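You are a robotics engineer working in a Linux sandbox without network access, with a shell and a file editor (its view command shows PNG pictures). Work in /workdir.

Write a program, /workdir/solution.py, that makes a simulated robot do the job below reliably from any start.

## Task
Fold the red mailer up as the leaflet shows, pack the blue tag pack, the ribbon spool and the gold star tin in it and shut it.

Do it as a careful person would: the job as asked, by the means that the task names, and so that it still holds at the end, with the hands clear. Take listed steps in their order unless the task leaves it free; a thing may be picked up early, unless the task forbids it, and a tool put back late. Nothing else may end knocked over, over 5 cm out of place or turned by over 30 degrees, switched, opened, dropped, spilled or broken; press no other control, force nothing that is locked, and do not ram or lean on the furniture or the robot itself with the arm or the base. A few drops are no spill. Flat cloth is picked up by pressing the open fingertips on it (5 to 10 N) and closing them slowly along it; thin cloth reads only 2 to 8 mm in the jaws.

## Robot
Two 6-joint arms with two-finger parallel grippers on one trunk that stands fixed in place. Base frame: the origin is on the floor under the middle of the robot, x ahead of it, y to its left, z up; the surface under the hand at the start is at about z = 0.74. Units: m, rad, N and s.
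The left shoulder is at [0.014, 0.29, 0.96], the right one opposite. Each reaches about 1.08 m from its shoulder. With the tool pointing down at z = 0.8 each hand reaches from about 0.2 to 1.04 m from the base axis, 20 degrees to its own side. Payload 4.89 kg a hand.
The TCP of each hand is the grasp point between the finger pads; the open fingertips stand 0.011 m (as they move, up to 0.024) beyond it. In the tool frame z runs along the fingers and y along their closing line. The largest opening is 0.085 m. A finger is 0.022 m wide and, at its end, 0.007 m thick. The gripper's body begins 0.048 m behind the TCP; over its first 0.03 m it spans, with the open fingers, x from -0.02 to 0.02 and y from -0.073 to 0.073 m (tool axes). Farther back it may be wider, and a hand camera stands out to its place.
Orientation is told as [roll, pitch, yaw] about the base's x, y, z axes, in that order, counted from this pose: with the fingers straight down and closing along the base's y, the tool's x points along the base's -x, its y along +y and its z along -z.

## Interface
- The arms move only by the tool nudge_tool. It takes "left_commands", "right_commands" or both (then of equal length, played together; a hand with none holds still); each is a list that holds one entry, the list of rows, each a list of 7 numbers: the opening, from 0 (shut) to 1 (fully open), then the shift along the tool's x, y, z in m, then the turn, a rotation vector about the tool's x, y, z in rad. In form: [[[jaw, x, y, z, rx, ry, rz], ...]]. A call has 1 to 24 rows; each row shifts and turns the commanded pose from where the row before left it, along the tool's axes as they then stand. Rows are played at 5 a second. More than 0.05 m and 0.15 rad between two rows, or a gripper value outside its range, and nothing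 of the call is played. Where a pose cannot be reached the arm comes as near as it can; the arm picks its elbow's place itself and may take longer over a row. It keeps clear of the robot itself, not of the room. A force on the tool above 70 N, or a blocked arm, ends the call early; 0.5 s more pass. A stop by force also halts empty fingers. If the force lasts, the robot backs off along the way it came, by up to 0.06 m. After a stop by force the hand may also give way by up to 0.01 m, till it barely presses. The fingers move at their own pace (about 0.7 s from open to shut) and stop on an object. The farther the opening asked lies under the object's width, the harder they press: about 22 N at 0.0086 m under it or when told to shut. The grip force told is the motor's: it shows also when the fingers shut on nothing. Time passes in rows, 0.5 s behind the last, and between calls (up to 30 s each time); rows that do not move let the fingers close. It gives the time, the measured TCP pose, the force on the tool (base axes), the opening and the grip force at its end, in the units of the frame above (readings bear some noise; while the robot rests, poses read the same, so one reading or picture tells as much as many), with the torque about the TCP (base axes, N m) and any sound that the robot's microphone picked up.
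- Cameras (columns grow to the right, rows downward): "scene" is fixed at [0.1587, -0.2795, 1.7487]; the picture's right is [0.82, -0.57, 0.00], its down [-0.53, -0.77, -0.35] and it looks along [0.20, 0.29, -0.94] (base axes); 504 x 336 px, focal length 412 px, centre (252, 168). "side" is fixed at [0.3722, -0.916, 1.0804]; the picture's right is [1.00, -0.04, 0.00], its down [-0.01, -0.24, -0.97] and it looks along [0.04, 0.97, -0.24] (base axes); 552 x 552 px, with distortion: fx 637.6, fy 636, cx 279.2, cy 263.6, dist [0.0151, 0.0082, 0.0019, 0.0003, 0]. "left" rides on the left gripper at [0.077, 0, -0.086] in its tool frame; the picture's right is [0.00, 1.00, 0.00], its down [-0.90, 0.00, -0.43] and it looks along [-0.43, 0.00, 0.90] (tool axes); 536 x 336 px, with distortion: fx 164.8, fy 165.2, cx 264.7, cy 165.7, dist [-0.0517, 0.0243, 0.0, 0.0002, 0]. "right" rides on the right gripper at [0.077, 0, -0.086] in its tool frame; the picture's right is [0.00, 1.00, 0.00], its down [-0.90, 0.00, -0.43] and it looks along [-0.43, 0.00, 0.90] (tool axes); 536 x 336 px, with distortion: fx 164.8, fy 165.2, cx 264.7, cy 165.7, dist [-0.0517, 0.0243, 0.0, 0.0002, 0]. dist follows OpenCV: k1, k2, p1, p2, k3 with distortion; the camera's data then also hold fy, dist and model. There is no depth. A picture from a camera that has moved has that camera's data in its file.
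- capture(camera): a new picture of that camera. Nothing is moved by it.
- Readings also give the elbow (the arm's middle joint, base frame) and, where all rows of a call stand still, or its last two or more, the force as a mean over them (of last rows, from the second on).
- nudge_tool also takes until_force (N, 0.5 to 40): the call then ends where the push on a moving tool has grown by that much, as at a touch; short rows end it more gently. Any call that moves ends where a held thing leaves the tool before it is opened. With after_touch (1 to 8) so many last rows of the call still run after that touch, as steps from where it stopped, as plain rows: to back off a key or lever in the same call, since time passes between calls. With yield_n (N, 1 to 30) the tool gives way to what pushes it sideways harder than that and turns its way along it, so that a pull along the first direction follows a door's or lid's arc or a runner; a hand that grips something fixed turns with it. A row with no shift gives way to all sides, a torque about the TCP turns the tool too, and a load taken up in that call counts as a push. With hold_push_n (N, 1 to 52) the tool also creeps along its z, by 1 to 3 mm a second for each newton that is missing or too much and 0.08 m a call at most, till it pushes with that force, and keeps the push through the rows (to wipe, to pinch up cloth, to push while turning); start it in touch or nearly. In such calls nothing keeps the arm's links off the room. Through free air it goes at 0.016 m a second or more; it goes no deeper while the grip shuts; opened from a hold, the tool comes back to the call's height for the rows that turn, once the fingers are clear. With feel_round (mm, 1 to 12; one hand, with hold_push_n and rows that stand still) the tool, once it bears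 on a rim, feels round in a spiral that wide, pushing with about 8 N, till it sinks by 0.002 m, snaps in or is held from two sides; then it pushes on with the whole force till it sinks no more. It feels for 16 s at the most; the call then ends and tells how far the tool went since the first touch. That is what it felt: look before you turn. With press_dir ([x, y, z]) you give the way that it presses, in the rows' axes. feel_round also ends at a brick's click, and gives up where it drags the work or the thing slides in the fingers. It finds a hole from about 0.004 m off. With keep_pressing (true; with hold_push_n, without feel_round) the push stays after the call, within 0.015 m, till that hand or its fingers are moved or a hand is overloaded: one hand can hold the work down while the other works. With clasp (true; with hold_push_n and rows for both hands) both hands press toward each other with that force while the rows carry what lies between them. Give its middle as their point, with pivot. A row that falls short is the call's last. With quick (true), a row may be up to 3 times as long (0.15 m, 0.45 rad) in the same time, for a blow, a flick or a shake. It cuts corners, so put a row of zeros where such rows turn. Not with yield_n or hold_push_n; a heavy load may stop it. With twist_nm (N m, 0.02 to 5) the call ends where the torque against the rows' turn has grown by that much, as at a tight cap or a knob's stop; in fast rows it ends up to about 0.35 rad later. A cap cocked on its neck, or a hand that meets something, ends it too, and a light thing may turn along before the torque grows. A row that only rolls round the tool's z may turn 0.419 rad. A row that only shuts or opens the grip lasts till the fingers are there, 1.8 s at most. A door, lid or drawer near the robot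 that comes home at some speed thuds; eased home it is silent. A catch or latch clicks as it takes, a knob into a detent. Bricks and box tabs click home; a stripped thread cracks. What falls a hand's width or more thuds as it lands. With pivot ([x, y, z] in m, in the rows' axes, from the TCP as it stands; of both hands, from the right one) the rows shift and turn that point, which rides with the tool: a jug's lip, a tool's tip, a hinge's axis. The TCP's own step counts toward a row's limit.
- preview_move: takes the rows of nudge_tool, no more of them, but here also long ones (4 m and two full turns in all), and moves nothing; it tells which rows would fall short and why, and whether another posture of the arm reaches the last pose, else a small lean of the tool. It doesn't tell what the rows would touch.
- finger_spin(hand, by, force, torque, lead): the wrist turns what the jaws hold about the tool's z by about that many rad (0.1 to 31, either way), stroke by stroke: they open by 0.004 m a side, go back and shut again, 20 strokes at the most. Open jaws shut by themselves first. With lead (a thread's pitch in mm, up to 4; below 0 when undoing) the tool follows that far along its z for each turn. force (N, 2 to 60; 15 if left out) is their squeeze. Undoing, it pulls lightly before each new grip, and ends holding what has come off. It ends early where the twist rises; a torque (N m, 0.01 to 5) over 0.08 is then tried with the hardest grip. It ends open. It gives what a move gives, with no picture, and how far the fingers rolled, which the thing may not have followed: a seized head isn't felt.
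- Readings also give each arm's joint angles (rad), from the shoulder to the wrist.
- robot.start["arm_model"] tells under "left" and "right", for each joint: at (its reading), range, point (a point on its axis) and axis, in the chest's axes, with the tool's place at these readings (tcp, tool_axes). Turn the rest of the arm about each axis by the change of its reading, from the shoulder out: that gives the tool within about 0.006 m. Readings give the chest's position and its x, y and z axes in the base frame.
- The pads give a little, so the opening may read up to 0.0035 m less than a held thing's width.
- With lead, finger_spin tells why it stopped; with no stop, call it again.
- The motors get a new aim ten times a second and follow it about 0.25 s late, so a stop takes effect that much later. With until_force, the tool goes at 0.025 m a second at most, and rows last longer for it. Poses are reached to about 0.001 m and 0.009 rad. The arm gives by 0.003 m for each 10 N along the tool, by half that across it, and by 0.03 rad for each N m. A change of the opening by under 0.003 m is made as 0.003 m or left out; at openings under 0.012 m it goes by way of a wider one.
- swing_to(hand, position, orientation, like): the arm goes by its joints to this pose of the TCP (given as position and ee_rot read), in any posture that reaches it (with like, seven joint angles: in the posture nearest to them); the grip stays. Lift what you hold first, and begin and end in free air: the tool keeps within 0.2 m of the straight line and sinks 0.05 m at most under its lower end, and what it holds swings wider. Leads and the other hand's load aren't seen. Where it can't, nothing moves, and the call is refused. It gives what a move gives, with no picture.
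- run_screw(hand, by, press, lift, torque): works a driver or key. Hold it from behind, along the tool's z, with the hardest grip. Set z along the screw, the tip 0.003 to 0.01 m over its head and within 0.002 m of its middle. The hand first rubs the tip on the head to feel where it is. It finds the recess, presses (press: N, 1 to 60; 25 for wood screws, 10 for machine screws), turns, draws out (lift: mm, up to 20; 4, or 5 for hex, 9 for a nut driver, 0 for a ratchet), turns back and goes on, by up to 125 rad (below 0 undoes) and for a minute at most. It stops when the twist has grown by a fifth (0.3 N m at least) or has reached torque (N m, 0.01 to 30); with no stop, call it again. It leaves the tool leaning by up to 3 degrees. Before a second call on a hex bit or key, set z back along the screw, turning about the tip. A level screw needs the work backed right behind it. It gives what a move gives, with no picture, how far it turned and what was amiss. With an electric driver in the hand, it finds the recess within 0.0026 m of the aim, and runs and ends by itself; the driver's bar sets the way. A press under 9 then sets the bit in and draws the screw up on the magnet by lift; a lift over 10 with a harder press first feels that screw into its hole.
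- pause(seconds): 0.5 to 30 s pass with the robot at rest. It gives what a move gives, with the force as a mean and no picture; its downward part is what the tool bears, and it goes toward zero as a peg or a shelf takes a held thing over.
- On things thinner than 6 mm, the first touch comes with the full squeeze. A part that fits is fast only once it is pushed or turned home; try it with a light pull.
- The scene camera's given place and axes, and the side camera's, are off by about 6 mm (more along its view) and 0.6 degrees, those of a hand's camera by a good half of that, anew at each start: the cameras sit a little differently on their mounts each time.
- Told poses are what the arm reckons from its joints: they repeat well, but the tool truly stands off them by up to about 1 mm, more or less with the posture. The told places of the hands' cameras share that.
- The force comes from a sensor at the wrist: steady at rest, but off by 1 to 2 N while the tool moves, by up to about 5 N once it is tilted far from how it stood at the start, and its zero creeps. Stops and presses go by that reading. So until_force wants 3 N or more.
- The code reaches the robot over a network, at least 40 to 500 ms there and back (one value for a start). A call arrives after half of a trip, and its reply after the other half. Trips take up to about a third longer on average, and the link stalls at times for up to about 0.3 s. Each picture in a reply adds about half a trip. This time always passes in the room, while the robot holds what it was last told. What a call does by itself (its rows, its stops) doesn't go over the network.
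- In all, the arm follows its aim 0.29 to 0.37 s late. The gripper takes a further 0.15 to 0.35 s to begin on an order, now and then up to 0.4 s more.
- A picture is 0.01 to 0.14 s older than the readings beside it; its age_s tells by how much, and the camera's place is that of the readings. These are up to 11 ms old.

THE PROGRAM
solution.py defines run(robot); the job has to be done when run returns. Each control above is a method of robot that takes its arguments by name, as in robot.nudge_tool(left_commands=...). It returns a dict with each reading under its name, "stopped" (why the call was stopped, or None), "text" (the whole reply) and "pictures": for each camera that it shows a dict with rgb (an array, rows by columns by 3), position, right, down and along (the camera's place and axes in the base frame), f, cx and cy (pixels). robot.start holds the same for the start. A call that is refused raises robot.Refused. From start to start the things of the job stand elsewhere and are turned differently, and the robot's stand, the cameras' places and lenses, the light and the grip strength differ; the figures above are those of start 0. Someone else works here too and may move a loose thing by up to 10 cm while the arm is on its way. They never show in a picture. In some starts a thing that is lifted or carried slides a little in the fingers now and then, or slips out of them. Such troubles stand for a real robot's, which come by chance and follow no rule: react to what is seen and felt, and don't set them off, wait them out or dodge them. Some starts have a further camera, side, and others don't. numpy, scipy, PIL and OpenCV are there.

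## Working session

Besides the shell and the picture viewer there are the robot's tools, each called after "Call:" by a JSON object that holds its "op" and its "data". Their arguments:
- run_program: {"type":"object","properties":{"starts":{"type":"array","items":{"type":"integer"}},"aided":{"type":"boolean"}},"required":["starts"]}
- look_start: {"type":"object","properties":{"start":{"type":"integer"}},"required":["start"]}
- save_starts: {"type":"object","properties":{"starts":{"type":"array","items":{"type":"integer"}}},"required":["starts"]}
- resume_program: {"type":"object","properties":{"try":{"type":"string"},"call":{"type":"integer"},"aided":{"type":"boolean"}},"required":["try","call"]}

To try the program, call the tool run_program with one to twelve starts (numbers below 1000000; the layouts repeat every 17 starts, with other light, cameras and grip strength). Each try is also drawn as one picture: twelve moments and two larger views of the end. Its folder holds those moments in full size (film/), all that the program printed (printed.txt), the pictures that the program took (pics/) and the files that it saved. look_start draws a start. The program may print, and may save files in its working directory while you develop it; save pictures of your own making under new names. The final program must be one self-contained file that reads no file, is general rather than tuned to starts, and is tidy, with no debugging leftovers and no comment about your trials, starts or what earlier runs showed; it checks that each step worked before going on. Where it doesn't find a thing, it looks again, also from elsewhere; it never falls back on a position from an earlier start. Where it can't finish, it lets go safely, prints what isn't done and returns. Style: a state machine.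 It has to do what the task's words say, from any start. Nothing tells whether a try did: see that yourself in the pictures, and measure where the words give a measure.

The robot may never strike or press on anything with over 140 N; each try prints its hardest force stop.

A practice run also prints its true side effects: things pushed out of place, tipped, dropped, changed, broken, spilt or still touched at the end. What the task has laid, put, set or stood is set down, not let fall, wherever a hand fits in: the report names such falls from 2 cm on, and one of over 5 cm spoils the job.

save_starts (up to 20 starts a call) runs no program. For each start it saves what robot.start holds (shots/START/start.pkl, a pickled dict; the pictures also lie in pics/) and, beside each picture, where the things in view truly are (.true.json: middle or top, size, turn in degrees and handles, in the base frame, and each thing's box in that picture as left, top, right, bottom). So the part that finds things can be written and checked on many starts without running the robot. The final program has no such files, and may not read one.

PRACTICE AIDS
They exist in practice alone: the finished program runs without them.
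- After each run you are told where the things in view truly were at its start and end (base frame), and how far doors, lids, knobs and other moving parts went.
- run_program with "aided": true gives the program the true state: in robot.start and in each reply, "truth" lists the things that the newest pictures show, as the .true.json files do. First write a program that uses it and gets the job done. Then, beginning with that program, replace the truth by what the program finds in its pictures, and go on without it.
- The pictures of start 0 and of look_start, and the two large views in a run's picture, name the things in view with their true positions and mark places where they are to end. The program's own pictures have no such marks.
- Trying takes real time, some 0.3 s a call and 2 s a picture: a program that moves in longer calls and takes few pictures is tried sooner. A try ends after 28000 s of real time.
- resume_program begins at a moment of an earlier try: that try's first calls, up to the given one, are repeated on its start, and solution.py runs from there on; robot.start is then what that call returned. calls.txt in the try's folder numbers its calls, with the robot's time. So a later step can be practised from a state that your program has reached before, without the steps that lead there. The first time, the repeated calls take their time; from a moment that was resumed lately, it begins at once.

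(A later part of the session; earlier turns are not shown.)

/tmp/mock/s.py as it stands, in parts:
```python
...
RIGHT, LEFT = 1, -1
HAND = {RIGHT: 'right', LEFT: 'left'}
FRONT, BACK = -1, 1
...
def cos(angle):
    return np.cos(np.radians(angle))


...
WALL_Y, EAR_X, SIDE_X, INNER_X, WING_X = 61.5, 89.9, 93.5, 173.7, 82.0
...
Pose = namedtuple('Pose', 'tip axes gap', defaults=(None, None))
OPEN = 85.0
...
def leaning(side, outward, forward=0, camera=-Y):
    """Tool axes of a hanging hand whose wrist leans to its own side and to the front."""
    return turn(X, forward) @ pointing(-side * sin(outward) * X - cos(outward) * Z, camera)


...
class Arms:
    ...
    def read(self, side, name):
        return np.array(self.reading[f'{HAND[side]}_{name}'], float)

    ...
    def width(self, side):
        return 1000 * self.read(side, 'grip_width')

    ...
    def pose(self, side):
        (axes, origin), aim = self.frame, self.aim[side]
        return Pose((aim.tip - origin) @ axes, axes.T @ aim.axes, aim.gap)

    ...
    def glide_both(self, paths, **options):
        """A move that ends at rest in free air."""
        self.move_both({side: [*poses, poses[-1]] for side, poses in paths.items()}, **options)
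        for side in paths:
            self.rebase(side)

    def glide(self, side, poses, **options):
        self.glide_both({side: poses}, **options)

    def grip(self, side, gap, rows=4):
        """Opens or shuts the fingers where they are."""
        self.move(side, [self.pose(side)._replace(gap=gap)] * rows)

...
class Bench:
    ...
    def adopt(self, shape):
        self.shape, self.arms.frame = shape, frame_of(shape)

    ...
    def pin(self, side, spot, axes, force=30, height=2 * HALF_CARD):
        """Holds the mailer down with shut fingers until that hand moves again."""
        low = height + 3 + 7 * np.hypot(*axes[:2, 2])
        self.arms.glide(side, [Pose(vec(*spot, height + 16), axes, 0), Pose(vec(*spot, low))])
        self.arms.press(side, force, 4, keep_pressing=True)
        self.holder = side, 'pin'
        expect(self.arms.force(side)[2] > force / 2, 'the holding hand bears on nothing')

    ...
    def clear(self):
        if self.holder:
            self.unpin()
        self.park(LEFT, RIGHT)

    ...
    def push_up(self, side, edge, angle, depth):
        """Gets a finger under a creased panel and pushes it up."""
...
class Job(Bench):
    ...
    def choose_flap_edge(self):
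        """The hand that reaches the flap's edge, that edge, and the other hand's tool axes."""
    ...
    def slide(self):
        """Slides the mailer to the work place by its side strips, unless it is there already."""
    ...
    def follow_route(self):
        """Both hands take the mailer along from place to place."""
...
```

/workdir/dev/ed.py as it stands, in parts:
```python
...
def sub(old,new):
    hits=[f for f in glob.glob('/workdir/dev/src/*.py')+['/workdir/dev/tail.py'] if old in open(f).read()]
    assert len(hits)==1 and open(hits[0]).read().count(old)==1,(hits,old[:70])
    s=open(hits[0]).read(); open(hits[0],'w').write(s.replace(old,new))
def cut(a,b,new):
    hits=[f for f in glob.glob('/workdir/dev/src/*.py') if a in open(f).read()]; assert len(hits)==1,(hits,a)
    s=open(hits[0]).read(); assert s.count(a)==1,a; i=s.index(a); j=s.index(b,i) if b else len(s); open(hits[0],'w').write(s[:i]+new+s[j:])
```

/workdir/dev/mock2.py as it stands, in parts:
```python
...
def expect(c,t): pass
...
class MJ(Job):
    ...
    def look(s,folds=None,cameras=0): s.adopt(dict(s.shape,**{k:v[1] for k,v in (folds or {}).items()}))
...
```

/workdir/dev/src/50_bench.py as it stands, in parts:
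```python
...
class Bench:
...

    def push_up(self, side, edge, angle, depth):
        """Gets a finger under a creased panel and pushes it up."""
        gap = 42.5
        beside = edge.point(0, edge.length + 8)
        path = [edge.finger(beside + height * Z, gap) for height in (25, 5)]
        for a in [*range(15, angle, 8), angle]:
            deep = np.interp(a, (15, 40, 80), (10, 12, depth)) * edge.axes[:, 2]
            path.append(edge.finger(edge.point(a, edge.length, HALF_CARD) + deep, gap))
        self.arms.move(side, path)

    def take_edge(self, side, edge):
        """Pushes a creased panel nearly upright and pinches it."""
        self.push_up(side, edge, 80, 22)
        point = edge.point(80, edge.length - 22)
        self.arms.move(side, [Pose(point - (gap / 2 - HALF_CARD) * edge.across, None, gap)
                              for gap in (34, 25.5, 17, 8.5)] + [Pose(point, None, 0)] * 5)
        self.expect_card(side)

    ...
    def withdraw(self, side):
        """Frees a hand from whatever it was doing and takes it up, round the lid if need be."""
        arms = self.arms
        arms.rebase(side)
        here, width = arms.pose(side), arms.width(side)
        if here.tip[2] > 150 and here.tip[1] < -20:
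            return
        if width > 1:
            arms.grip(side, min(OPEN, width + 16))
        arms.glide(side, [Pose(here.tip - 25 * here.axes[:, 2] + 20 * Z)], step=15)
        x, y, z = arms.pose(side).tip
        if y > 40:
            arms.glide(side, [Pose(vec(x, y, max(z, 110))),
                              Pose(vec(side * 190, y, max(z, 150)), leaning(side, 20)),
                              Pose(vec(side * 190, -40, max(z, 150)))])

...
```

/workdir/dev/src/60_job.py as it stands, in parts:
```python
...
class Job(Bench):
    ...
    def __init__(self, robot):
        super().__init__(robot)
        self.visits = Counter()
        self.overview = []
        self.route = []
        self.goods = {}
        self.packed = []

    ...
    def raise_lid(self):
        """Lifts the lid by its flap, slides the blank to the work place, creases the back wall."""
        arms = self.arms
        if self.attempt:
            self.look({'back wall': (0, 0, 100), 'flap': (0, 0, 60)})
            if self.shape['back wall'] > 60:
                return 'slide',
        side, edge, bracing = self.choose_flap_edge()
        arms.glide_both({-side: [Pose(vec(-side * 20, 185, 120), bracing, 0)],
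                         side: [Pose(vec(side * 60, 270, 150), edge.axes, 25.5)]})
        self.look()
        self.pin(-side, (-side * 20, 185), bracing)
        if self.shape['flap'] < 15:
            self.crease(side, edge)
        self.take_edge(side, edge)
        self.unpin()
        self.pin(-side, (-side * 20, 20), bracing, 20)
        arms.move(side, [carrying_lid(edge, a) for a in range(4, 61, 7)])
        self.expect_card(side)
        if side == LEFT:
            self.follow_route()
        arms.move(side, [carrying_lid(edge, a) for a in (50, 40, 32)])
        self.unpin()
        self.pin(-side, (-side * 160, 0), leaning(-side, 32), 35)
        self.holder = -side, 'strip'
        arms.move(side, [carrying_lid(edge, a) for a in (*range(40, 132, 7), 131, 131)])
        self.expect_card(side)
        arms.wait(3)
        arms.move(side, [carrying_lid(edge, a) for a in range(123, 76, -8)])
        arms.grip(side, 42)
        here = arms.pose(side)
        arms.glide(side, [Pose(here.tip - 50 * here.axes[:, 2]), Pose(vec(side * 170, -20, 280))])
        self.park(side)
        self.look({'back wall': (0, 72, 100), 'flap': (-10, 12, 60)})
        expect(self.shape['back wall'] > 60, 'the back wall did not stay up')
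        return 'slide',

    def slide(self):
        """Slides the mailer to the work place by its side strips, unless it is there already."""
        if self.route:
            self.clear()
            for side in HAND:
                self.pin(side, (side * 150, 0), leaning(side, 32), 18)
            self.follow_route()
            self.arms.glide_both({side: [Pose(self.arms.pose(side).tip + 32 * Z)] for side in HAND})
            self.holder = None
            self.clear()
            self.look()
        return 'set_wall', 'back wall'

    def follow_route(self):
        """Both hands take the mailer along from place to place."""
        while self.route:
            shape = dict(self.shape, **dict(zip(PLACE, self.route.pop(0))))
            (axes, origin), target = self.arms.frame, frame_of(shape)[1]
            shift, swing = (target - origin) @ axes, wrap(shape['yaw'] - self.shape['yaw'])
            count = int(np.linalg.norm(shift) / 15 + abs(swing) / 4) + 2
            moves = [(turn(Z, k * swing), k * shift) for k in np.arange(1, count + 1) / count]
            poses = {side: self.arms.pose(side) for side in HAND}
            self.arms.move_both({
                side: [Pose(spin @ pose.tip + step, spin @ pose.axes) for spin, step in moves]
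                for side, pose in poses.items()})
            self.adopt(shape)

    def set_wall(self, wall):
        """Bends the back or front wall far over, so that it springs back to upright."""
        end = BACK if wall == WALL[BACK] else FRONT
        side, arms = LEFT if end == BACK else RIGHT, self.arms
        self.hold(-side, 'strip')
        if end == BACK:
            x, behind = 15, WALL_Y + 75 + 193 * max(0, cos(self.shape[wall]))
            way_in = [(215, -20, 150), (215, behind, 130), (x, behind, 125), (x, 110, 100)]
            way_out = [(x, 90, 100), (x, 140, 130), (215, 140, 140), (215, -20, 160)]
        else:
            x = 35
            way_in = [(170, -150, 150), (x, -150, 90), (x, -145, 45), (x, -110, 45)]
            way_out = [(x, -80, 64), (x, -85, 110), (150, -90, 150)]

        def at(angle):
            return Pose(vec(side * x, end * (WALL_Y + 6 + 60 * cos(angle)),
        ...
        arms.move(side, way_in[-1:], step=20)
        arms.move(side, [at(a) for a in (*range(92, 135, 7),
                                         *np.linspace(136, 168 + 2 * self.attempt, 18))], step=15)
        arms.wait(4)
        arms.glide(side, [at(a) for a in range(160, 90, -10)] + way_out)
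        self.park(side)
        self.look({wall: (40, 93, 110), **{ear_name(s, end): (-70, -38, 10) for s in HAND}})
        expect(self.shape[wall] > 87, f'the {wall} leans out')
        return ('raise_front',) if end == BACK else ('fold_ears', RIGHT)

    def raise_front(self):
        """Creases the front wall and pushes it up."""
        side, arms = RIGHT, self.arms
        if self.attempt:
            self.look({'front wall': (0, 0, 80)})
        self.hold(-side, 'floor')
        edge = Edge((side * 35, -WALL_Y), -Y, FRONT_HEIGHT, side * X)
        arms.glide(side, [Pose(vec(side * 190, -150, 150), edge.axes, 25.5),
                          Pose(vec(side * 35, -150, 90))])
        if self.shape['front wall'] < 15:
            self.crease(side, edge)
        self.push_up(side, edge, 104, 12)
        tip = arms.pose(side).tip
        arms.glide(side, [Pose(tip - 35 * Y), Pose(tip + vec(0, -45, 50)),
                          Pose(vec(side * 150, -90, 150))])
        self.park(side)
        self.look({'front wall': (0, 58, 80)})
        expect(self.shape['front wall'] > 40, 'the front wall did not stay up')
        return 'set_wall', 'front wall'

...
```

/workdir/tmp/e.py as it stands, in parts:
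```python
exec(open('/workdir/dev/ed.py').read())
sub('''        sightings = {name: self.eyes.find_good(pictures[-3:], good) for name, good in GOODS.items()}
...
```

```bash
cd /workdir && cat dev/src/20_picture.py dev/src/21_eyes.py; cat dev/tail.py dev/build.sh dev/ed.py dev/sum.py
```

```text
# -------------------------------------------------------------------------------- seeing

class Picture:
    """One picture with its camera's data; colours are relative to the grey table."""

    def __init__(self, camera, data):
        self.camera = camera
        self.eye = 1000 * vec(*data['position']) - TABLE
        self.axes = np.array([data['right'], data['down'], data['along']], float)
        self.focal = vec(data['f'], data.get('fy', data['f']))
        self.centre = vec(data['cx'], data['cy'])
        self.dist = data.get('dist', [0] * 5)
        rgb = cv2.GaussianBlur(np.asarray(data['rgb'], np.float32), (0, 0), 0.7)
        top = rgb.max(axis=2)
        plain = (top > 50) & (top < 250) & (rgb.min(axis=2) > 0.62 * top)
        self.tone = rgb / (np.median(rgb[plain], axis=0) if plain.any() else 128)
        r, g, b = np.moveaxis(self.tone, 2, 0)
        self.red = (r > 1.75 * np.maximum(g, b)) & (r - g > 0.13)
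        self.dark = (self.tone.max(axis=2) < 0.4) & ~self.red
        self.card = np.where(self.red, 1, np.where(self.dark, 0, -1)).astype(np.float32)
        self.light = (g + b) / 2
        grey = np.clip((0.11 - (r - b) / (r + b + 0.2)) / 0.04, -1, ~self.dark)
        self.table = np.where(self.red, 1, grey)
        self.colour = {'blue': (b - r) / (b + r + 0.1), 'gold': (g - b) / (g + b + 0.1),
                       'white': 0.6 * np.log(self.tone.min(axis=2) + 0.1)}

    def project(self, points, mount):
        """Pixels of points; mount holds the camera's shift and twist on its holder."""
        seen = (points - self.eye) @ self.axes.T - mount[:3]
        seen = seen - np.cross(np.radians(mount[3:6]), seen)
        x, y = np.moveaxis(seen[..., :2] / np.maximum(seen[..., 2:], 15), -1, 0)
        k1, k2, p1, p2, k3 = self.dist
        r2 = np.minimum(x * x + y * y, 6)
        scale = 1 + r2 * (k1 + r2 * (k2 + r2 * k3))
        bent = np.stack([x * scale + 2 * p1 * x * y + p2 * (r2 + 2 * x * x),
                         y * scale + 2 * p2 * x * y + p1 * (r2 + 2 * y * y)], axis=-1)
        return np.clip(bent * self.focal + self.centre, -3000, 3000)

    def paint(self, polygons):
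        mask = np.zeros(self.red.shape, np.uint8)
        for pixels in polygons:
            cv2.fillPoly(mask, [np.round(pixels * 8).astype(np.int32)], 1, shift=3)
        return mask


def sample(image, pixels, outside=0.0):
    return ndimage.map_coordinates(image.astype(np.float32, copy=False),
                                   [pixels[..., 1], pixels[..., 0]], order=1, cval=outside)


def total(evidence, mask):
    return cv2.mean(evidence, mask)[0] * cv2.countNonZero(mask)


def climb(score, guess, steps, rounds=4):
    """Pattern search: the values named in steps that give the highest score."""
    best, top = dict(guess), score(guess)
    for scale in 0.5 ** np.arange(rounds):
        for _ in range(12):
            before = top
            for name, step in steps.items():
                for sign in (1, -1):
                    trial = dict(best, **{name: best[name] + sign * scale * step})
                    value = score(trial)
                    if value > top:
                        best, top = trial, value
                        break
            if top == before:
                break
    return best, top


class Eyes:
    """Fits the mailer's outline to pictures and learns how the cameras sit on their mounts."""

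    LOOSE = vec(5, 5, 10, 0.5, 0.5, 0.5, 0.3)
    TIGHT = vec(0.4, 0.4, 0.4, 0.06, 0.06, 0.06, 0.1)

    def __init__(self):
        self.mounts = {camera: np.zeros(7) for camera in ('scene', 'side', 'left', 'right')}

    def project(self, picture, points):
        return picture.project(points, self.mounts[picture.camera])

    def silhouette(self, picture, poses):
        borders = [PANELS[name].border @ axes.T + origin for name, (axes, origin) in poses.items()]
        pixels = self.project(picture, np.concatenate(borders))
        return picture.paint(np.split(pixels, np.cumsum([len(b) for b in borders])[:-1]))

    def overlap(self, pictures, shape):
        poses = unfold(shape)
        return sum(total(p.card, self.silhouette(p, poses)) for p in pictures)

    def agreement(self, pictures, shape):
        """How well the card's red ends at the shape's outline, from -1 to 1."""
        poses, votes = unfold(shape), []
        for picture in pictures:
            mask = self.silhouette(picture, poses).astype(np.float32)
            votes += [((cv2.blur(mask, (7, 7)) - cv2.blur(mask, (23, 23))) * picture.card).ravel()]
        votes = np.concatenate(votes)
        return votes.sum() / max(np.abs(votes).sum(), 100)

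    def plan_view(self, picture, image, low, high, cell, height=0.0):
        """An image resampled onto a level plane; rows run along x, columns along y."""
        xs, ys = (np.arange(a, b, cell) for a, b in zip(low, high))
        grid = np.stack(np.broadcast_arrays(xs[:, None], ys[None], height), axis=-1)
        return sample(image, self.project(picture, grid))

    def find_blank(self, pictures):
        """Searches the whole table for the flat blank."""
        low, high, cell, reach = vec(-200, -1000), vec(1500, 1000), 8.0, 44
        view = sum(self.plan_view(p, p.card, low, high, cell, 3.0) for p in pictures)
        best, top = None, -np.inf
        for yaw in range(-180, 180, 4):
            stencil = np.zeros((2 * reach + 1,) * 2, np.float32)
            for panel in PANELS.values():
                cells = (panel.border @ turn(Z, yaw).T)[:, 1::-1] / cell + reach
                cv2.fillPoly(stencil, [np.round(cells).astype(np.int32)], 1)
            _, value, _, (column, row) = cv2.minMaxLoc(cv2.filter2D(view, -1, stencil))
            if value > top:
                best, top = flat_blank(low[0] + row * cell, low[1] + column * cell, yaw), value
        return self.settle(pictures, best, {})

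    def settle(self, pictures, shape, folds, roam=False):
        """Rough fit by area; folds maps each uncertain fold to its possible range."""
        def score(trial):
            return self.overlap(pictures, trial)

        if roam:
            shifts = range(-120, 121, 30)
            shape = max((dict(shape, x=shape['x'] + dx, y=shape['y'] + dy, yaw=shape['yaw'] + da)
                         for dx in shifts for dy in shifts for da in (-30, 0, 30)), key=score)
        for _ in range(2):
            for name, (low, high) in folds.items():
                expected = shape[name]
                shape = max((dict(shape, **{name: a}) for a in [expected, *range(low, high + 1, 6)]),
                            key=lambda trial: score(trial) - 0.5 * abs(trial[name] - expected))
            shape = climb(score, shape, {'x': 12, 'y': 12, 'yaw': 4})[0]
        return shape

    def edges(self, picture, shape, reach):
        """Pairs points of the shape's silhouette with the card's edges in a picture."""
        poses = unfold(shape)
        names, local, inward = [], [], []
        for index, (name, (axes, origin)) in enumerate(poses.items()):
            panel = PANELS[name]
            sight = (picture.eye - origin) @ axes - panel.points
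            out = np.cross(panel.directions, Z)
            face = np.where(sight[:, 2] * (sight * out).sum(axis=1) < 0, 1, -1)
            point = panel.points + np.outer(face, HALF_CARD * Z)
            names.append(np.full(len(point), index))
            local.append(np.stack([point, point + panel.directions], axis=1))
            inward.append(panel.points - out)
        names, local, inward = map(np.concatenate, (names, local, inward))
        at, ahead, inside = (self.project(picture, place_points(poses, names, points))
                             for points in (local[:, 0], local[:, 1], inward))
        normal = unit((ahead - at)[:, ::-1] * (1, -1) + 1e-9)
        normal *= np.sign(((at - inside) * normal).sum(axis=1, keepdims=True))
        covered = self.silhouette(picture, poses)
        keep = np.max([sample(covered, at + d * normal, 1) for d in (2, 3.5)], axis=0) < 0.3
        names, local, at, normal = names[keep], local[keep, 0], at[keep], normal[keep]

        offsets = np.arange(-reach, reach + 0.1, 0.5)

        def along(image, shift):
            return sample(image, at[:, None] + (offsets + shift)[:, None] * normal[:, None])

        slope = along(picture.light, 0.6) - along(picture.light, -0.6)
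        valid = ((np.maximum(along(picture.card, -2), along(picture.card, -4)) > 0.5)
                 & (along(picture.card, 2) < -0.5))
        peak = np.argmax(slope * valid, axis=1).clip(1, len(offsets) - 2)
        rows = np.arange(len(peak))
        a, b, c = (slope[rows, peak + k] for k in (-1, 0, 1))
        found = valid[rows, peak] & (b > 0.06) & (b >= a) & (b > c)
        offset = offsets[peak] + 0.25 * (c - a) / np.maximum(2 * b - a - c, 1e-6)
        target = (at * normal).sum(axis=1) + offset
        return names[found], local[found], normal[found], target[found]

    def refine(self, pictures, shape, folds, learn=False):
        """Fine fit by edges; returns the shape and how uncertain its free values are."""
        free = [*PLACE, *folds]
        cameras = sorted({p.camera for p in pictures})
        play = self.LOOSE if learn else self.TIGHT
        prior = np.concatenate([[shape[name] for name in free]]
                               + [self.mounts[c] * (not learn) for c in cameras])
        spread = np.concatenate([[30, 30, 10], [15] * len(folds)] + [play] * len(cameras))
        state = np.concatenate([prior[:len(free)]] + [self.mounts[c] for c in cameras])
        kept = dict(self.mounts)

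        def unpack(values):
            self.mounts.update(zip(cameras, values[len(free):].reshape(-1, 7)))
            return dict(shape, **dict(zip(free, values)))

        def misses(values, pairs):
            poses = unfold(unpack(values))
            return np.concatenate([
                (self.project(p, place_points(poses, names, local)) * normal).sum(axis=1)
                + self.mounts[p.camera][6] - target
                for p, (names, local, normal, target) in zip(pictures, pairs)])

        for reach, slack in ((9, 4), (6, 2), (4, 1), (3, 0.6), (3, 0.5)):
            pairs = [self.edges(p, unpack(state), reach) for p in pictures]
            base = misses(state, pairs)
            slopes = np.stack([(misses(state + step, pairs) - base) / 0.01
                               for step in 0.01 * np.eye(len(state))], axis=1)
            change = np.zeros(len(state))
            for _ in range(5):
                weight = 1 / (1 + ((base + slopes @ change) / slack) ** 2) / 0.7 ** 2
                stiffness = slopes.T @ (weight[:, None] * slopes) + np.diag(spread ** -2.0)
                change = -np.linalg.solve(
                    stiffness, slopes.T @ (weight * base) + (state - prior) / spread ** 2)
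            state = state + change
        shape = unpack(state)
        if not learn:
            self.mounts = kept
        return shape, dict(zip(free, np.sqrt(np.diag(np.linalg.inv(stiffness)))))

    def find_good(self, pictures, good, low=(100, -800), high=(1100, 800)):
        """The spot that stands out most in the good's colour, and by how much."""
        cell = 2.5
        dx, dy = cell * np.mgrid[-24:25, -24:25]
        radius, bearing = np.hypot(dx, dy), np.degrees(np.arctan2(dy, dx)) % 360
        rim = good.width / 2 if good.round else np.hypot(good.width, good.length) / 2
        best, top = None, -np.inf
        for picture in pictures:
            view = self.plan_view(picture, picture.colour[good.colour], low, high, cell, 22.0)

            def ring(inner, outer, sectors):
                band = (radius >= inner) & (radius < outer)
                masks = [band & (bearing * sectors // 360 == k) for k in range(sectors)]
                return np.array([cv2.filter2D(view, -1, mask / mask.sum()) for mask in masks])

            if good is SPOOL:
                hole = np.minimum(ring(7, 12, 8), ring(12, 24, 8) + 0.05).min(axis=0) - ring(0, 3, 1)[0]
                step = np.sort(ring(rim - 7, rim - 2, 8) - ring(rim + 2, rim + 7, 8), axis=0)[1]
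                score = np.minimum(hole, 2 * step + 0.03)
            else:
                score = (ring(9, good.width / 2 - 3, 4).min(axis=0)
                         - ring(rim + 6, rim + 14, 8).max(axis=0))
            seen = self.plan_view(picture, np.ones(picture.red.shape), low, high, cell, 22.0)
            score *= ndimage.minimum_filter(seen, int(2 * rim / cell))
            _, value, _, (column, row) = cv2.minMaxLoc(score)
            if value > top:
                best, top = vec(low[0] + row * cell, low[1] + column * cell, BOARD), value
        return best, top

    def fit_good(self, pictures, good, near, heights):
        """Fits a good's edges to close pictures; gives its foot, its heading and the contrast."""
        def score(trial):
            axes = turn(Z, trial['yaw'])
            foot = good.points @ axes.T + vec(trial['x'], trial['y'], trial['z'])
            normals, contrast = good.normals @ axes.T, []
            for picture in pictures:
                facing = (normals * (picture.eye - foot)).sum(axis=1, keepdims=True) > 0
                points = np.concatenate([foot + THICKNESS * Z, foot + THICKNESS * Z * ~facing])
                at = self.project(picture, points)
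                across = unit(self.project(picture, points + np.tile(normals, (2, 1))) - at)
                step = [sample(picture.tone[..., k], at + across, np.nan)
                        - sample(picture.tone[..., k], at - across, np.nan) for k in range(3)]
                contrast.append(np.nan_to_num(np.linalg.norm(step, axis=0)) ** 0.5)
            return np.mean(contrast)

        steps = {'x': 3, 'y': 3} if good.round else {'x': 3, 'y': 3, 'yaw': 4}
        fits = []
        for z in heights:
            guesses = sorted((dict(x=near[0] + dx, y=near[1] + dy, z=z, yaw=yaw)
                              for dx in range(-8, 9, 4) for dy in range(-8, 9, 4)
                              for yaw in ([0] if good.round else range(0, 180, 10))), key=score)
            fits += [climb(score, guess, steps) for guess in guesses[-3:]]
        best, top = max(fits, key=lambda fit: fit[1])
        return vec(best['x'], best['y'], best['z']), best['yaw'], top

    def find_table(self, pictures):
        """The table's axes and its front right corner."""
        low, high, cell = vec(-500, -1000), vec(1500, 1000), 10.0
        view = sum(self.plan_view(p, p.table, low, high, cell) for p in pictures)
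        dx, dy = cell * np.mgrid[-125:126, -125:126]
        best, top = None, -np.inf
        for yaw in range(-60, 61, 2):
            back, left = dx * cos(yaw) + dy * sin(yaw), dy * cos(yaw) - dx * sin(yaw)
            inward = np.minimum(back, left) / 25
            stencil = inward * np.exp(-inward ** 2) * (back < TABLE_DEPTH) * (left < TABLE_WIDTH)
            _, value, _, (column, row) = cv2.minMaxLoc(
                cv2.filter2D(view, -1, stencil, borderType=cv2.BORDER_CONSTANT))
            if value > top:
                best, top = (turn(Z, yaw)[:2, :2], low + cell * vec(row, column)), value
        return best

    def find_route(self, pictures, shape, goods, shoulder):
        """Where to slide the blank: first away from the goods, then to a work place that is
        on the table, clear of things and clear of the furniture at the table's sides."""
        low, high, cell = vec(-200, -1000), vec(1500, 1000), 10.0
        axes, corner = self.find_table(pictures)
        grid = np.moveaxis(np.mgrid[low[0]:high[0]:cell, low[1]:high[1]:cell], 0, -1)
        back, left = np.moveaxis((grid - corner) @ axes, -1, 0)
        leaflet, things = np.zeros((2, *back.shape), bool)
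        for p in pictures:
            blank = cv2.dilate(self.silhouette(p, unfold(shape)), np.ones((15, 15), np.uint8))
            leaflet |= self.plan_view(p, p.red & (blank == 0), low, high, cell) > 0.9
        for foot in goods:
            things[tuple(np.round((foot[:2] - low) / cell).astype(int))] = True

        here = vec(*(shape[name] for name in PLACE))
        away = sum(unit(here[:2] - foot[:2]) for foot in goods) + vec(0, 1e-6)
        aside = here + vec(*25 * unit(away), 0)
        places = np.array([(x, y, yaw) for x in range(460, 781, 10) for y in range(-100, 341, 10)
                           for yaw in range(-120, -59, 5)], float)
        cost = (((places - (620, 140, -90)) / (70, 150, 12)) ** 2).sum(axis=1)
        cost += (((places - here)[:, :2] / 250) ** 2).sum(axis=1)
        rests = [(0, -160), (60, -160), (150, -100), (265, -30), (265, 30)]
        sweep = [(0, 150), (150, 150), (260, 90), (390, 0)]
        flat = [(90, -134), (147, -125), (246, -58), (246, 0), (246, 58)]
        needs = [(back < 0, rests, 20, 1), ((left < 0) | (left > TABLE_WIDTH), [(555, 0)], 35, 1),
                 (np.linalg.norm(grid - shoulder, axis=-1) > REACH, [(15, 215)], 35, 1),
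                 (ndimage.binary_opening(leaflet), sweep, 70, 1), (things, flat, 105, 1),
                 *((things, flat, 78, share) for share in (0.2, 0.4, 0.6, 0.8))]
        for obstacles, points, margin, share in needs:
            if obstacles.any():
                room = cell * ndimage.distance_transform_edt(~obstacles)
                px, py, yaw = (aside + share * (places - aside)).T
                for x, y in points + [(-x, y) for x, y in points]:
                    at = vec(px + cos(yaw) * x - sin(yaw) * y, py + sin(yaw) * x + cos(yaw) * y).T
                    free = sample(room, ((at - low) / cell)[:, ::-1])
                    cost += (np.maximum(margin - free, 0) / 8) ** 2
        return [aside, places[np.argmin(cost)]]


def place_points(poses, indices, points):
    """Blank points of the panels with these indices, moved to where the panels are."""
    axes, origins = (np.array(column)[indices] for column in zip(*poses.values()))
    return np.einsum('nij,nj->ni', axes, points) + origins




# ======================================================================= dev only
import pickle, glob, time, os
np.set_printoptions(precision=1, suppress=True, linewidth=250)
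SHORT = {'front wall': 'F', 'back wall': 'B', 'lid': 'lid', 'flap': 'tk'}
TRUE = {'front wall': 'front wall', 'back wall': 'back wall', 'lid': 'lid', 'flap': 'tuck flap'}
for _s in ('right', 'left'):
    for _k, _t, _c in (('wing', 'lid wing', 'w'), ('back ear', 'back ear', 'be'), ('front ear', 'front ear', 'fe'),
                       ('outer', 'outer wall', 'o'), ('rim', 'wall top', 't'), ('inner', 'inner wall', 'i')):
        SHORT[f'{_s} {_k}'] = _s[0].upper() + _c; TRUE[f'{_s} {_k}'] = f'{_s} {_t}'
LOG = open('log.txt', 'w', buffering=1)
_print = print
def print(*a): _print(*a); _print(*a, file=LOG)
def log(*a): _print(*a, file=LOG)
class Spy:
    def __init__(s, robot, n=0):
        s.r, s.n, s.start, s.Refused, s.truth, s.job, s.prev, s.prevg = robot, n, robot.start, robot.Refused, {}, None, {}, {}
        s.note(robot.start)
    def note(s, L): s.truth.update({t['name']: t for t in L.get('truth', [])})
    def true(s):
        d = {k: s.truth['red mailer ' + v]['now'] for k, v in TRUE.items() if 'red mailer ' + v in s.truth}
        if 'red mailer' in s.truth:
            m = s.truth['red mailer']; d.update(x=m['centre'][0] * 1e3, y=m['centre'][1] * 1e3, yaw=m['yaw'])
        return d
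    def __getattr__(s, name):
        def f(**kw):
            import sys
            s.n += 1; L = getattr(s.r, name)(**kw); s.note(L)
            if name == 'preview_move': log(f'#{s.n} preview', L['text'][:150].replace('\n', ' ')); return L
            fr = sys._getframe(1); where = []
            while fr and len(where) < 1:
                if isinstance(fr.f_locals.get('self'), Bench): where.append(f'{fr.f_code.co_name}:{fr.f_lineno}')
                fr = fr.f_back
            t = f'#{s.n} {where[0] if where else ""}'
            if name == 'capture':
                if os.path.exists('/workdir/dev/pt.py'): pickle.dump((kw['camera'], s.truth), open(f'truth_{s.n}.pkl', 'wb'))
                t = None
            else:
                A, o = s.job.arms.frame; t += f" t{L['time']:.0f}"
                for h in ('left', 'right'):
                    if h + '_commands' in kw or name == 'pause':
                        R = Rotation.from_euler('xyz', L[h + '_ee_rot']).as_matrix() @ HANGING; w = L[h + '_grip_width'] * 1e3
                        tip = (np.array(L[h + '_position']) * 1e3 - TABLE + R[:, 2] * overhang(w) - o) @ A
                        F = np.array(L[h + '_contact_force']) @ A
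                        t += f" {h[0]}({tip[0]:.1f},{tip[1]:.1f},{tip[2]:.1f})" + (f" F({F[0]:.0f},{F[1]:.0f},{F[2]:.0f})" if np.abs(F).max() > 2 else '') + (f' w{w:.1f}' if w > .4 else '')
                st = L['stopped'] or ''
                t += ' TOUCH' if 'as much as was asked' in st else ' LEFT' if 'held thing left' in st else ' ' + st[:150] if st else ''
                t += ''.join(' !' + l[:200] for l in L['text'].split('\n') if 'hear' in l or 'out of reach' in l)
            d = s.true(); ch = ''
            for k, v in d.items():
                if abs(v - s.prev.get(k, 0)) >= 1.5: ch += f' {SHORT.get(k, k)}={v:.0f}'; s.prev[k] = v
            if s.job and s.job.shape:
                A, o = frame_of(s.job.shape)
                for g in GOODS:
                    if g in s.truth:
                        c = np.array(s.truth[g]['centre']) * 1e3 - TABLE
                        if np.linalg.norm(c - s.prevg.get(g, c + 9)) > 2:
                            s.prevg[g] = c; q = (c - o) @ A; ch += f" {g.split()[-1]}({q[0]:.0f},{q[1]:.0f},{q[2]:.0f}" + (f" tilt{s.truth[g]['tilt']}" if s.truth[g]['tilt'] else '') + ')'
            if t or ch: log(t or f'#{s.n}', '>>' + ch if ch else '')
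            return L
        return f
class DevJob(Job):
    def step(self, state):
        spy = self.arms.robot; d = {k: v for k, v in self.__dict__.items() if k not in ('arms', 'eyes', 'step', 'ATTEMPTS', 'overview')}
        d['visits'] = self.visits - Counter([state])
        a = {k: v for k, v in self.arms.__dict__.items() if k != 'robot'}; a['aim'] = {k: tuple(v) for k, v in a['aim'].items()}
        a['reading'] = {k: v for k, v in a['reading'].items() if k != 'pictures'}
        pickle.dump((state, d, a, self.eyes.mounts, spy.truth), open(f'state_{spy.n}.pkl', 'wb'))
        log(f'=== {state} after call {spy.n}')
        return super().step(state)
    def adopt(self, shape):
        super().adopt(shape); d = self.arms.robot.true()
        log(f'   saw', ' '.join(f"{SHORT.get(k, k)}={shape[k]:.0f}" + (f"({shape[k] - d[k]:+.1f})" if k in d else '') for k in (*PLACE, *sorted(self.loose))), 'agree %.2f' % getattr(self.eyes, 'agreed', 0))
_agreement = Eyes.agreement
def _agree(self, *a): self.agreed = _agreement(self, *a); return self.agreed
Eyes.agreement = _agree
_find, _fit = Eyes.find_good, Eyes.fit_good
def _true(g): 
    t = SPY[0].truth.get(g.name); return (np.array(t['centre']) * 1e3 - TABLE - 8 * Z, t['yaw']) if t else (np.zeros(3), 0)
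def _findw(self, p, g, *a):
    r = _find(self, p, g, *a); e = (r[0] - _true(g)[0])[:2]
    if np.linalg.norm(e) > 12 or r[1] < 0.13 or len(p) == 1: log(f'   find {g.colour} score {r[1]:.2f} err', e.round(), [q.camera for q in p])
    return r
def _fitw(self, p, g, *a):
    r = _fit(self, p, g, *a); c, yaw = _true(g); log(f'   fit {g.colour} {r[2]:.2f} err', r[0] - c, '' if g.round else round(wrap(r[1] - yaw, 90), 1)); return r
Eyes.find_good, Eyes.fit_good = _findw, _fitw
_table, _room = Eyes.find_table, Eyes.find_route
def _tablew(self, p): A, c = r = _table(self, p); log('   table', c, round(np.degrees(np.arctan2(A[1, 0], A[0, 0])))); return r
def _roomw(self, *a): r = _room(self, *a); log('   room', r); return r
Eyes.find_table, Eyes.find_route = _tablew, _roomw
SPY = []
def run(robot):
    spy = Spy(robot, RESUME[1] if RESUME else 0); state = ('search',)
    if RESUME:
        state, d, a, mounts, spy.truth = pickle.load(open(glob.glob(f'/workdir/runs/{RESUME[0]:03d}_*{RESUME[2]}')[0] + f'/state_{RESUME[1]}.pkl', 'rb'))
        spy.start = dict(a['reading'], **robot.start); job = DevJob(spy); job.__dict__.update(d); job.eyes.mounts = mounts
        job.arms.__dict__.update(a, aim={k: Pose(*v) for k, v in a['aim'].items()})
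    else: job = DevJob(spy)
    spy.job = job; SPY.append(spy)
    if STOP:
        step = job.step
        job.step = lambda st: None if st[0] == STOP or ' '.join(map(str, st)) == STOP else step(st)
    if ONCE: job.ATTEMPTS = ONCE
    job.run(state)
#!/bin/bash
# build.sh final | build.sh dev [RESUME] [STOP] [ATTEMPTS]
cd /workdir; cat dev/src/*.py > solution.py
if [ "$1" = dev ]; then echo "RESUME, STOP, ONCE = ${2:-None}, '${3}', ${4:-0}" >> solution.py; cat dev/tail.py >> solution.py; fi
import glob
def sub(old,new):
    hits=[f for f in glob.glob('/workdir/dev/src/*.py')+['/workdir/dev/tail.py'] if old in open(f).read()]
    assert len(hits)==1 and open(hits[0]).read().count(old)==1,(hits,old[:70])
    s=open(hits[0]).read(); open(hits[0],'w').write(s.replace(old,new))
def cut(a,b,new):
    hits=[f for f in glob.glob('/workdir/dev/src/*.py') if a in open(f).read()]; assert len(hits)==1,(hits,a)
    s=open(hits[0]).read(); assert s.count(a)==1,a; i=s.index(a); j=s.index(b,i) if b else len(s); open(hits[0],'w').write(s[:i]+new+s[j:])
# sum.py RUN : one line per start with the key true values after each state, plus anomalies
import sys,glob,re
KEY={'raise_lid':['B','tk'],'set_wall':['F','B'],'raise_front':['F','B'],'fold_ears':['sbe','sfe','F','B'],'raise_side':['so','si'],'square_walls':['F','B'],
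 'roll_side':['st','si'],'pack':['g'],'fold_wing':['sw'],'bend_flap':['tk'],'shut_lid':['lid'],'inspect':['lid','tk','F','B','Lw','Rw','pack','spool','tin']}
for run in sys.argv[1:]:
  for f in sorted(glob.glob(f'/workdir/runs/{run}*/log.txt')):
    T={};out=[];st=None;notes=[];fmax=(0,'');t=0;amin=1;emax=0
    def close():
        if st:
            s='R' if st[1:]==(1,) else 'L'
            ks=[(st[1].split()[-1] if k=='g' else s+k[1:] if k[0]=='s' and k!='spool' else k) for k in KEY.get(st[0],[])]
            if ks: out.append(' '.join(f'{k}={T.get(k,0)}' for k in ks))
    for l in open(f):
        l=l.rstrip()
        m=re.match(r'=== (\(.*\)) after call (\d+)',l)
        if m: close(); st=eval(m[1]); call=m[2]; continue
        if '>>' in l:
            c=l.split('>>')[1]; T.update(re.findall(r'(\w+)=(-?\d+)',c)); T.update(re.findall(r'(\w+)(\([^)]*\))',c))
        m=re.search(r' t(\d+) ',l)
        if m: t=m[1]
        for a in re.findall(r'F\(([^)]*)\)',l):
            v=sum(float(x)**2 for x in a.split(','))**.5
            if v>fmax[0]: fmax=(round(v),l.split()[1])
        if 'saw' in l:
            amin=min(amin,float(l.split()[-1])); emax=max([emax]+[abs(float(e)) for e in re.findall(r' [xy]=-?\d+\(([^)]*)\)',l)])
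        if 'setback' in l or 'Not done' in l or 'could not' in l: notes.append(f'{st}@{call}: {l.strip()[:200]}')
        elif re.search(r'heard: (?!click)|out of reach',l) or ' find ' in l and st[0]=='pack': notes.append(l.strip()[:160])
    close()
    print(f.split('/')[-2],f't={t} Fmax={fmax} agree>={amin} poserr<={emax}\n   ',' | '.join(out))
    for n in notes[:int(__import__('os').environ.get('N',8))]: print('    !',n)
```

```bash
cd /workdir; ls runs | tail -20; nproc
```

```text
039_start9
040_start2
040_start9
041_start9
042_start9
043_start9
044_start102
044_start103
044_start106
044_start108
045_start119
045_start121
045_start125
045_start132
046_start120
046_start122
046_start123
046_start126
046_start135
046_start149
2
```

```bash
cd /workdir && cp -r dev/src dev/src_046 && cat > /tmp/e1.py <<'EOF'
exec(open('/workdir/dev/ed.py').read())
# push_up deeper
sub('''    def push_up(self, side, edge, angle, depth):''','''    def push_up(self, side, edge, angle):''')
sub('''np.interp(a, (15, 40, 80), (10, 12, depth))''','''np.interp(a, (15, 30), (12, 22))''')
sub('''self.push_up(side, edge, 80, 22)''','''self.push_up(side, edge, 80)''')
sub('''self.push_up(side, edge, 104, 12)''','''self.push_up(side, edge, 104)''')
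# withdraw
cut('''        here, width = arms.pose(side), arms.width(side)
        if here.tip[2] > 150''','''        x, y, z = arms.pose(side).tip
        if y > 40''','''        here, width = arms.pose(side), arms.width(side)
        if width > 1:
            arms.grip(side, min(OPEN, width + 16))
        elif here.tip[2] > 150 and here.tip[1] < -20:
            return
        arms.glide(side, [Pose(here.tip - 45 * here.axes[:, 2] + 10 * Z)], step=15)
''')
# lid flow
sub('''        self.route = []
''','''        self.route = []
        self.lid_hand = LEFT
''')
sub('''            if self.shape['back wall'] > 60:
                return 'slide',
        side, edge, bracing = self.choose_flap_edge()
''','''            if self.shape['back wall'] > 38:
                return 'set_wall', 'back wall'
        side, edge, bracing = self.choose_flap_edge()
        self.lid_hand, far = side, 131 if side == LEFT else 110
''')
sub('''for a in (*range(40, 132, 7), 131, 131)])''','''for a in (*range(40, far + 1, 7), far, far)])''')
sub('''for a in range(123, 76, -8)])''','''for a in np.linspace(far - 8, 0.63 * far, 6)])''')
sub('''        self.look({'back wall': (0, 72, 100), 'flap': (-10, 12, 60)})
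        expect(self.shape['back wall'] > 60, 'the back wall did not stay up')
        return 'slide',
''','''        self.look({'back wall': (0, 0.55 * far, 100), 'flap': (-10, 12, 60)})
        expect(self.shape['back wall'] > 38, 'the back wall did not stay up')
        return 'set_wall', 'back wall'
''')
cut('''    def slide(self):''','''    def follow_route''','''    def slide(self):
        """Slides the mailer to the work place by its side strips."""
        self.clear()
        self.look()
        for side in HAND:
            self.pin(side, (side * 150, 0), leaning(side, 32), 18)
        self.follow_route()
        self.arms.glide_both({side: [Pose(self.arms.pose(side).tip + 32 * Z)] for side in HAND})
        self.holder = None
        self.clear()
        self.look()
        return 'raise_front',

''')
sub('''self.route.pop(0))))''','''self.route[0])))''')
sub('''                for side, pose in poses.items()})
            self.adopt(shape)
''','''                for side, pose in poses.items()})
            self.adopt(shape)
            del self.route[0]
''')
sub('''        side, arms = LEFT if end == BACK else RIGHT, self.arms
''','''        side, arms = self.lid_hand if end == BACK else RIGHT, self.arms
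''')
sub('''            x, behind = 15, WALL_Y + 75 + 193 * max(0, cos(self.shape[wall]))
''','''            x = 15 if side == LEFT else 50
            behind = WALL_Y + 75 + 193 * max(0, cos(self.shape[wall]))
''')
sub('''        return ('raise_front',) if end == BACK else ('fold_ears', RIGHT)
''','''        if end == FRONT:
            return 'fold_ears', RIGHT
        return ('slide',) if self.route else ('raise_front',)
''')
EOF
python3 /tmp/e1.py && cat dev/mock2.py | head -120
```

```text
# offline reach / arm-arm check of the state machine with perception replaced by truth
import sys; sys.path.insert(0,'/workdir/dev')
from mock import *
import mock as M_
exec(open('/workdir/dev/pt.py').read().split('np.set_print')[0].replace('[0-2]*','*'))
exec('np.set_print'+open('/workdir/dev/pt.py').read().split('np.set_print')[1])
def expect(c,t): pass
class Mk(Mock):
    def nudge_tool(s,**kw):
        fr=sys._getframe(1); tag=[]
        while fr:
            if isinstance(fr.f_locals.get('self'),Bench) and fr.f_code.co_name not in('run','step'): tag.append(f'{fr.f_code.co_name}:{fr.f_lineno}')
            fr=fr.f_back
        s.tag=' '+'<'.join(tag[:1]+tag[1:][-1:]); return super().nudge_tool(**kw)
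    def preview_move(s,**kw):
        h=list(kw)[0].split('_')[0]; p,R,q=s.p[h],s.R[h],s.q[h]; o='left' if h=='right' else 'right'; co=s.A[o].caps(s.q[o],s.j[o])
        for r in kw[h+'_commands'][0]:
            r=np.array(r); p=p+R@r[1:4]; R=R@Rot.from_rotvec(r[4:]).as_matrix(); q,e=s.A[h].ik(p,R,q); c=s.A[h].caps(q,r[0])
            if e>.002 or q[2]>2.74 or selfgap(c)[0]<10 or gap(c,co)[0]<0: return {'text':'would fall short'}
        return {'text':''}
class MJ(Job):
    def spot_goods(s,p): s.goods={g.name:s.eyes.find_good(p,g)[0] for g in GOODS.values()}; return GOODS
    def pictures(s,cameras=('scene','left','right')): return [None]*len(cameras)
    def look(s,folds=None,cameras=0): s.adopt(dict(s.shape,**{k:v[1] for k,v in (folds or {}).items()}))
def one(n,shift=None,place=None):
    m=Mk(n); j=MJ(m); e=j.eyes; d=m.d
    P=[load(f'/workdir/shots/{n}/pics/000_{c}.png') for c in('scene','left','right')]
    c=d['red mailer']; sh=flat_blank(c['centre'][0]*1e3,c['centre'][1]*1e3,c['yaw'])
    foot=lambda g:vec(*(vec(*d[g.name]['centre'][:2])*1e3+(shift if shift is not None and j.shape['front wall'] else 0)),8)
    e.find_table=lambda p:(turn(Z,TABLES[n][2])[:2,:2],vec(*TABLES[n][:2]))
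    room=e.find_route(P,sh,[vec(*d[g]['centre'])*1e3 for g in GOODS],j.arms.shoulder(LEFT)) if place is None else place
    e.find_blank=lambda *a:sh; e.agreement=lambda *a:1; e.refine=lambda *a,**k:(sh,{'x':0}); e.find_route=lambda *a:list(room)
    e.find_good=lambda p,g,*a:(foot(g),1); e.fit_good=lambda p,g,*a:(foot(g),d[g.name]['yaw']+90,1)
    out=io.StringIO()
    with contextlib.redirect_stdout(out): j.run()
    print(n,room[-1],f'calls {m.n} t {m.t:.0f}',[l for l in out.getvalue().split('\n') if 'setback' in l or 'Not done' in l][:2] or '')
    for l in m.log[:N]: print('    ',l)
    if len(m.log)>N: print('     +',len(m.log)-N)
N=int(os.environ.get('N',6))
if __name__=='__main__':
    from multiprocessing import Pool
    def f(n):
        o=io.StringIO()
        with contextlib.redirect_stdout(o): one(n)
        return o.getvalue()
    with Pool(2) as p: print(''.join(p.map(f,list(map(int,sys.argv[1:])) or range(17),1)),end='')
```

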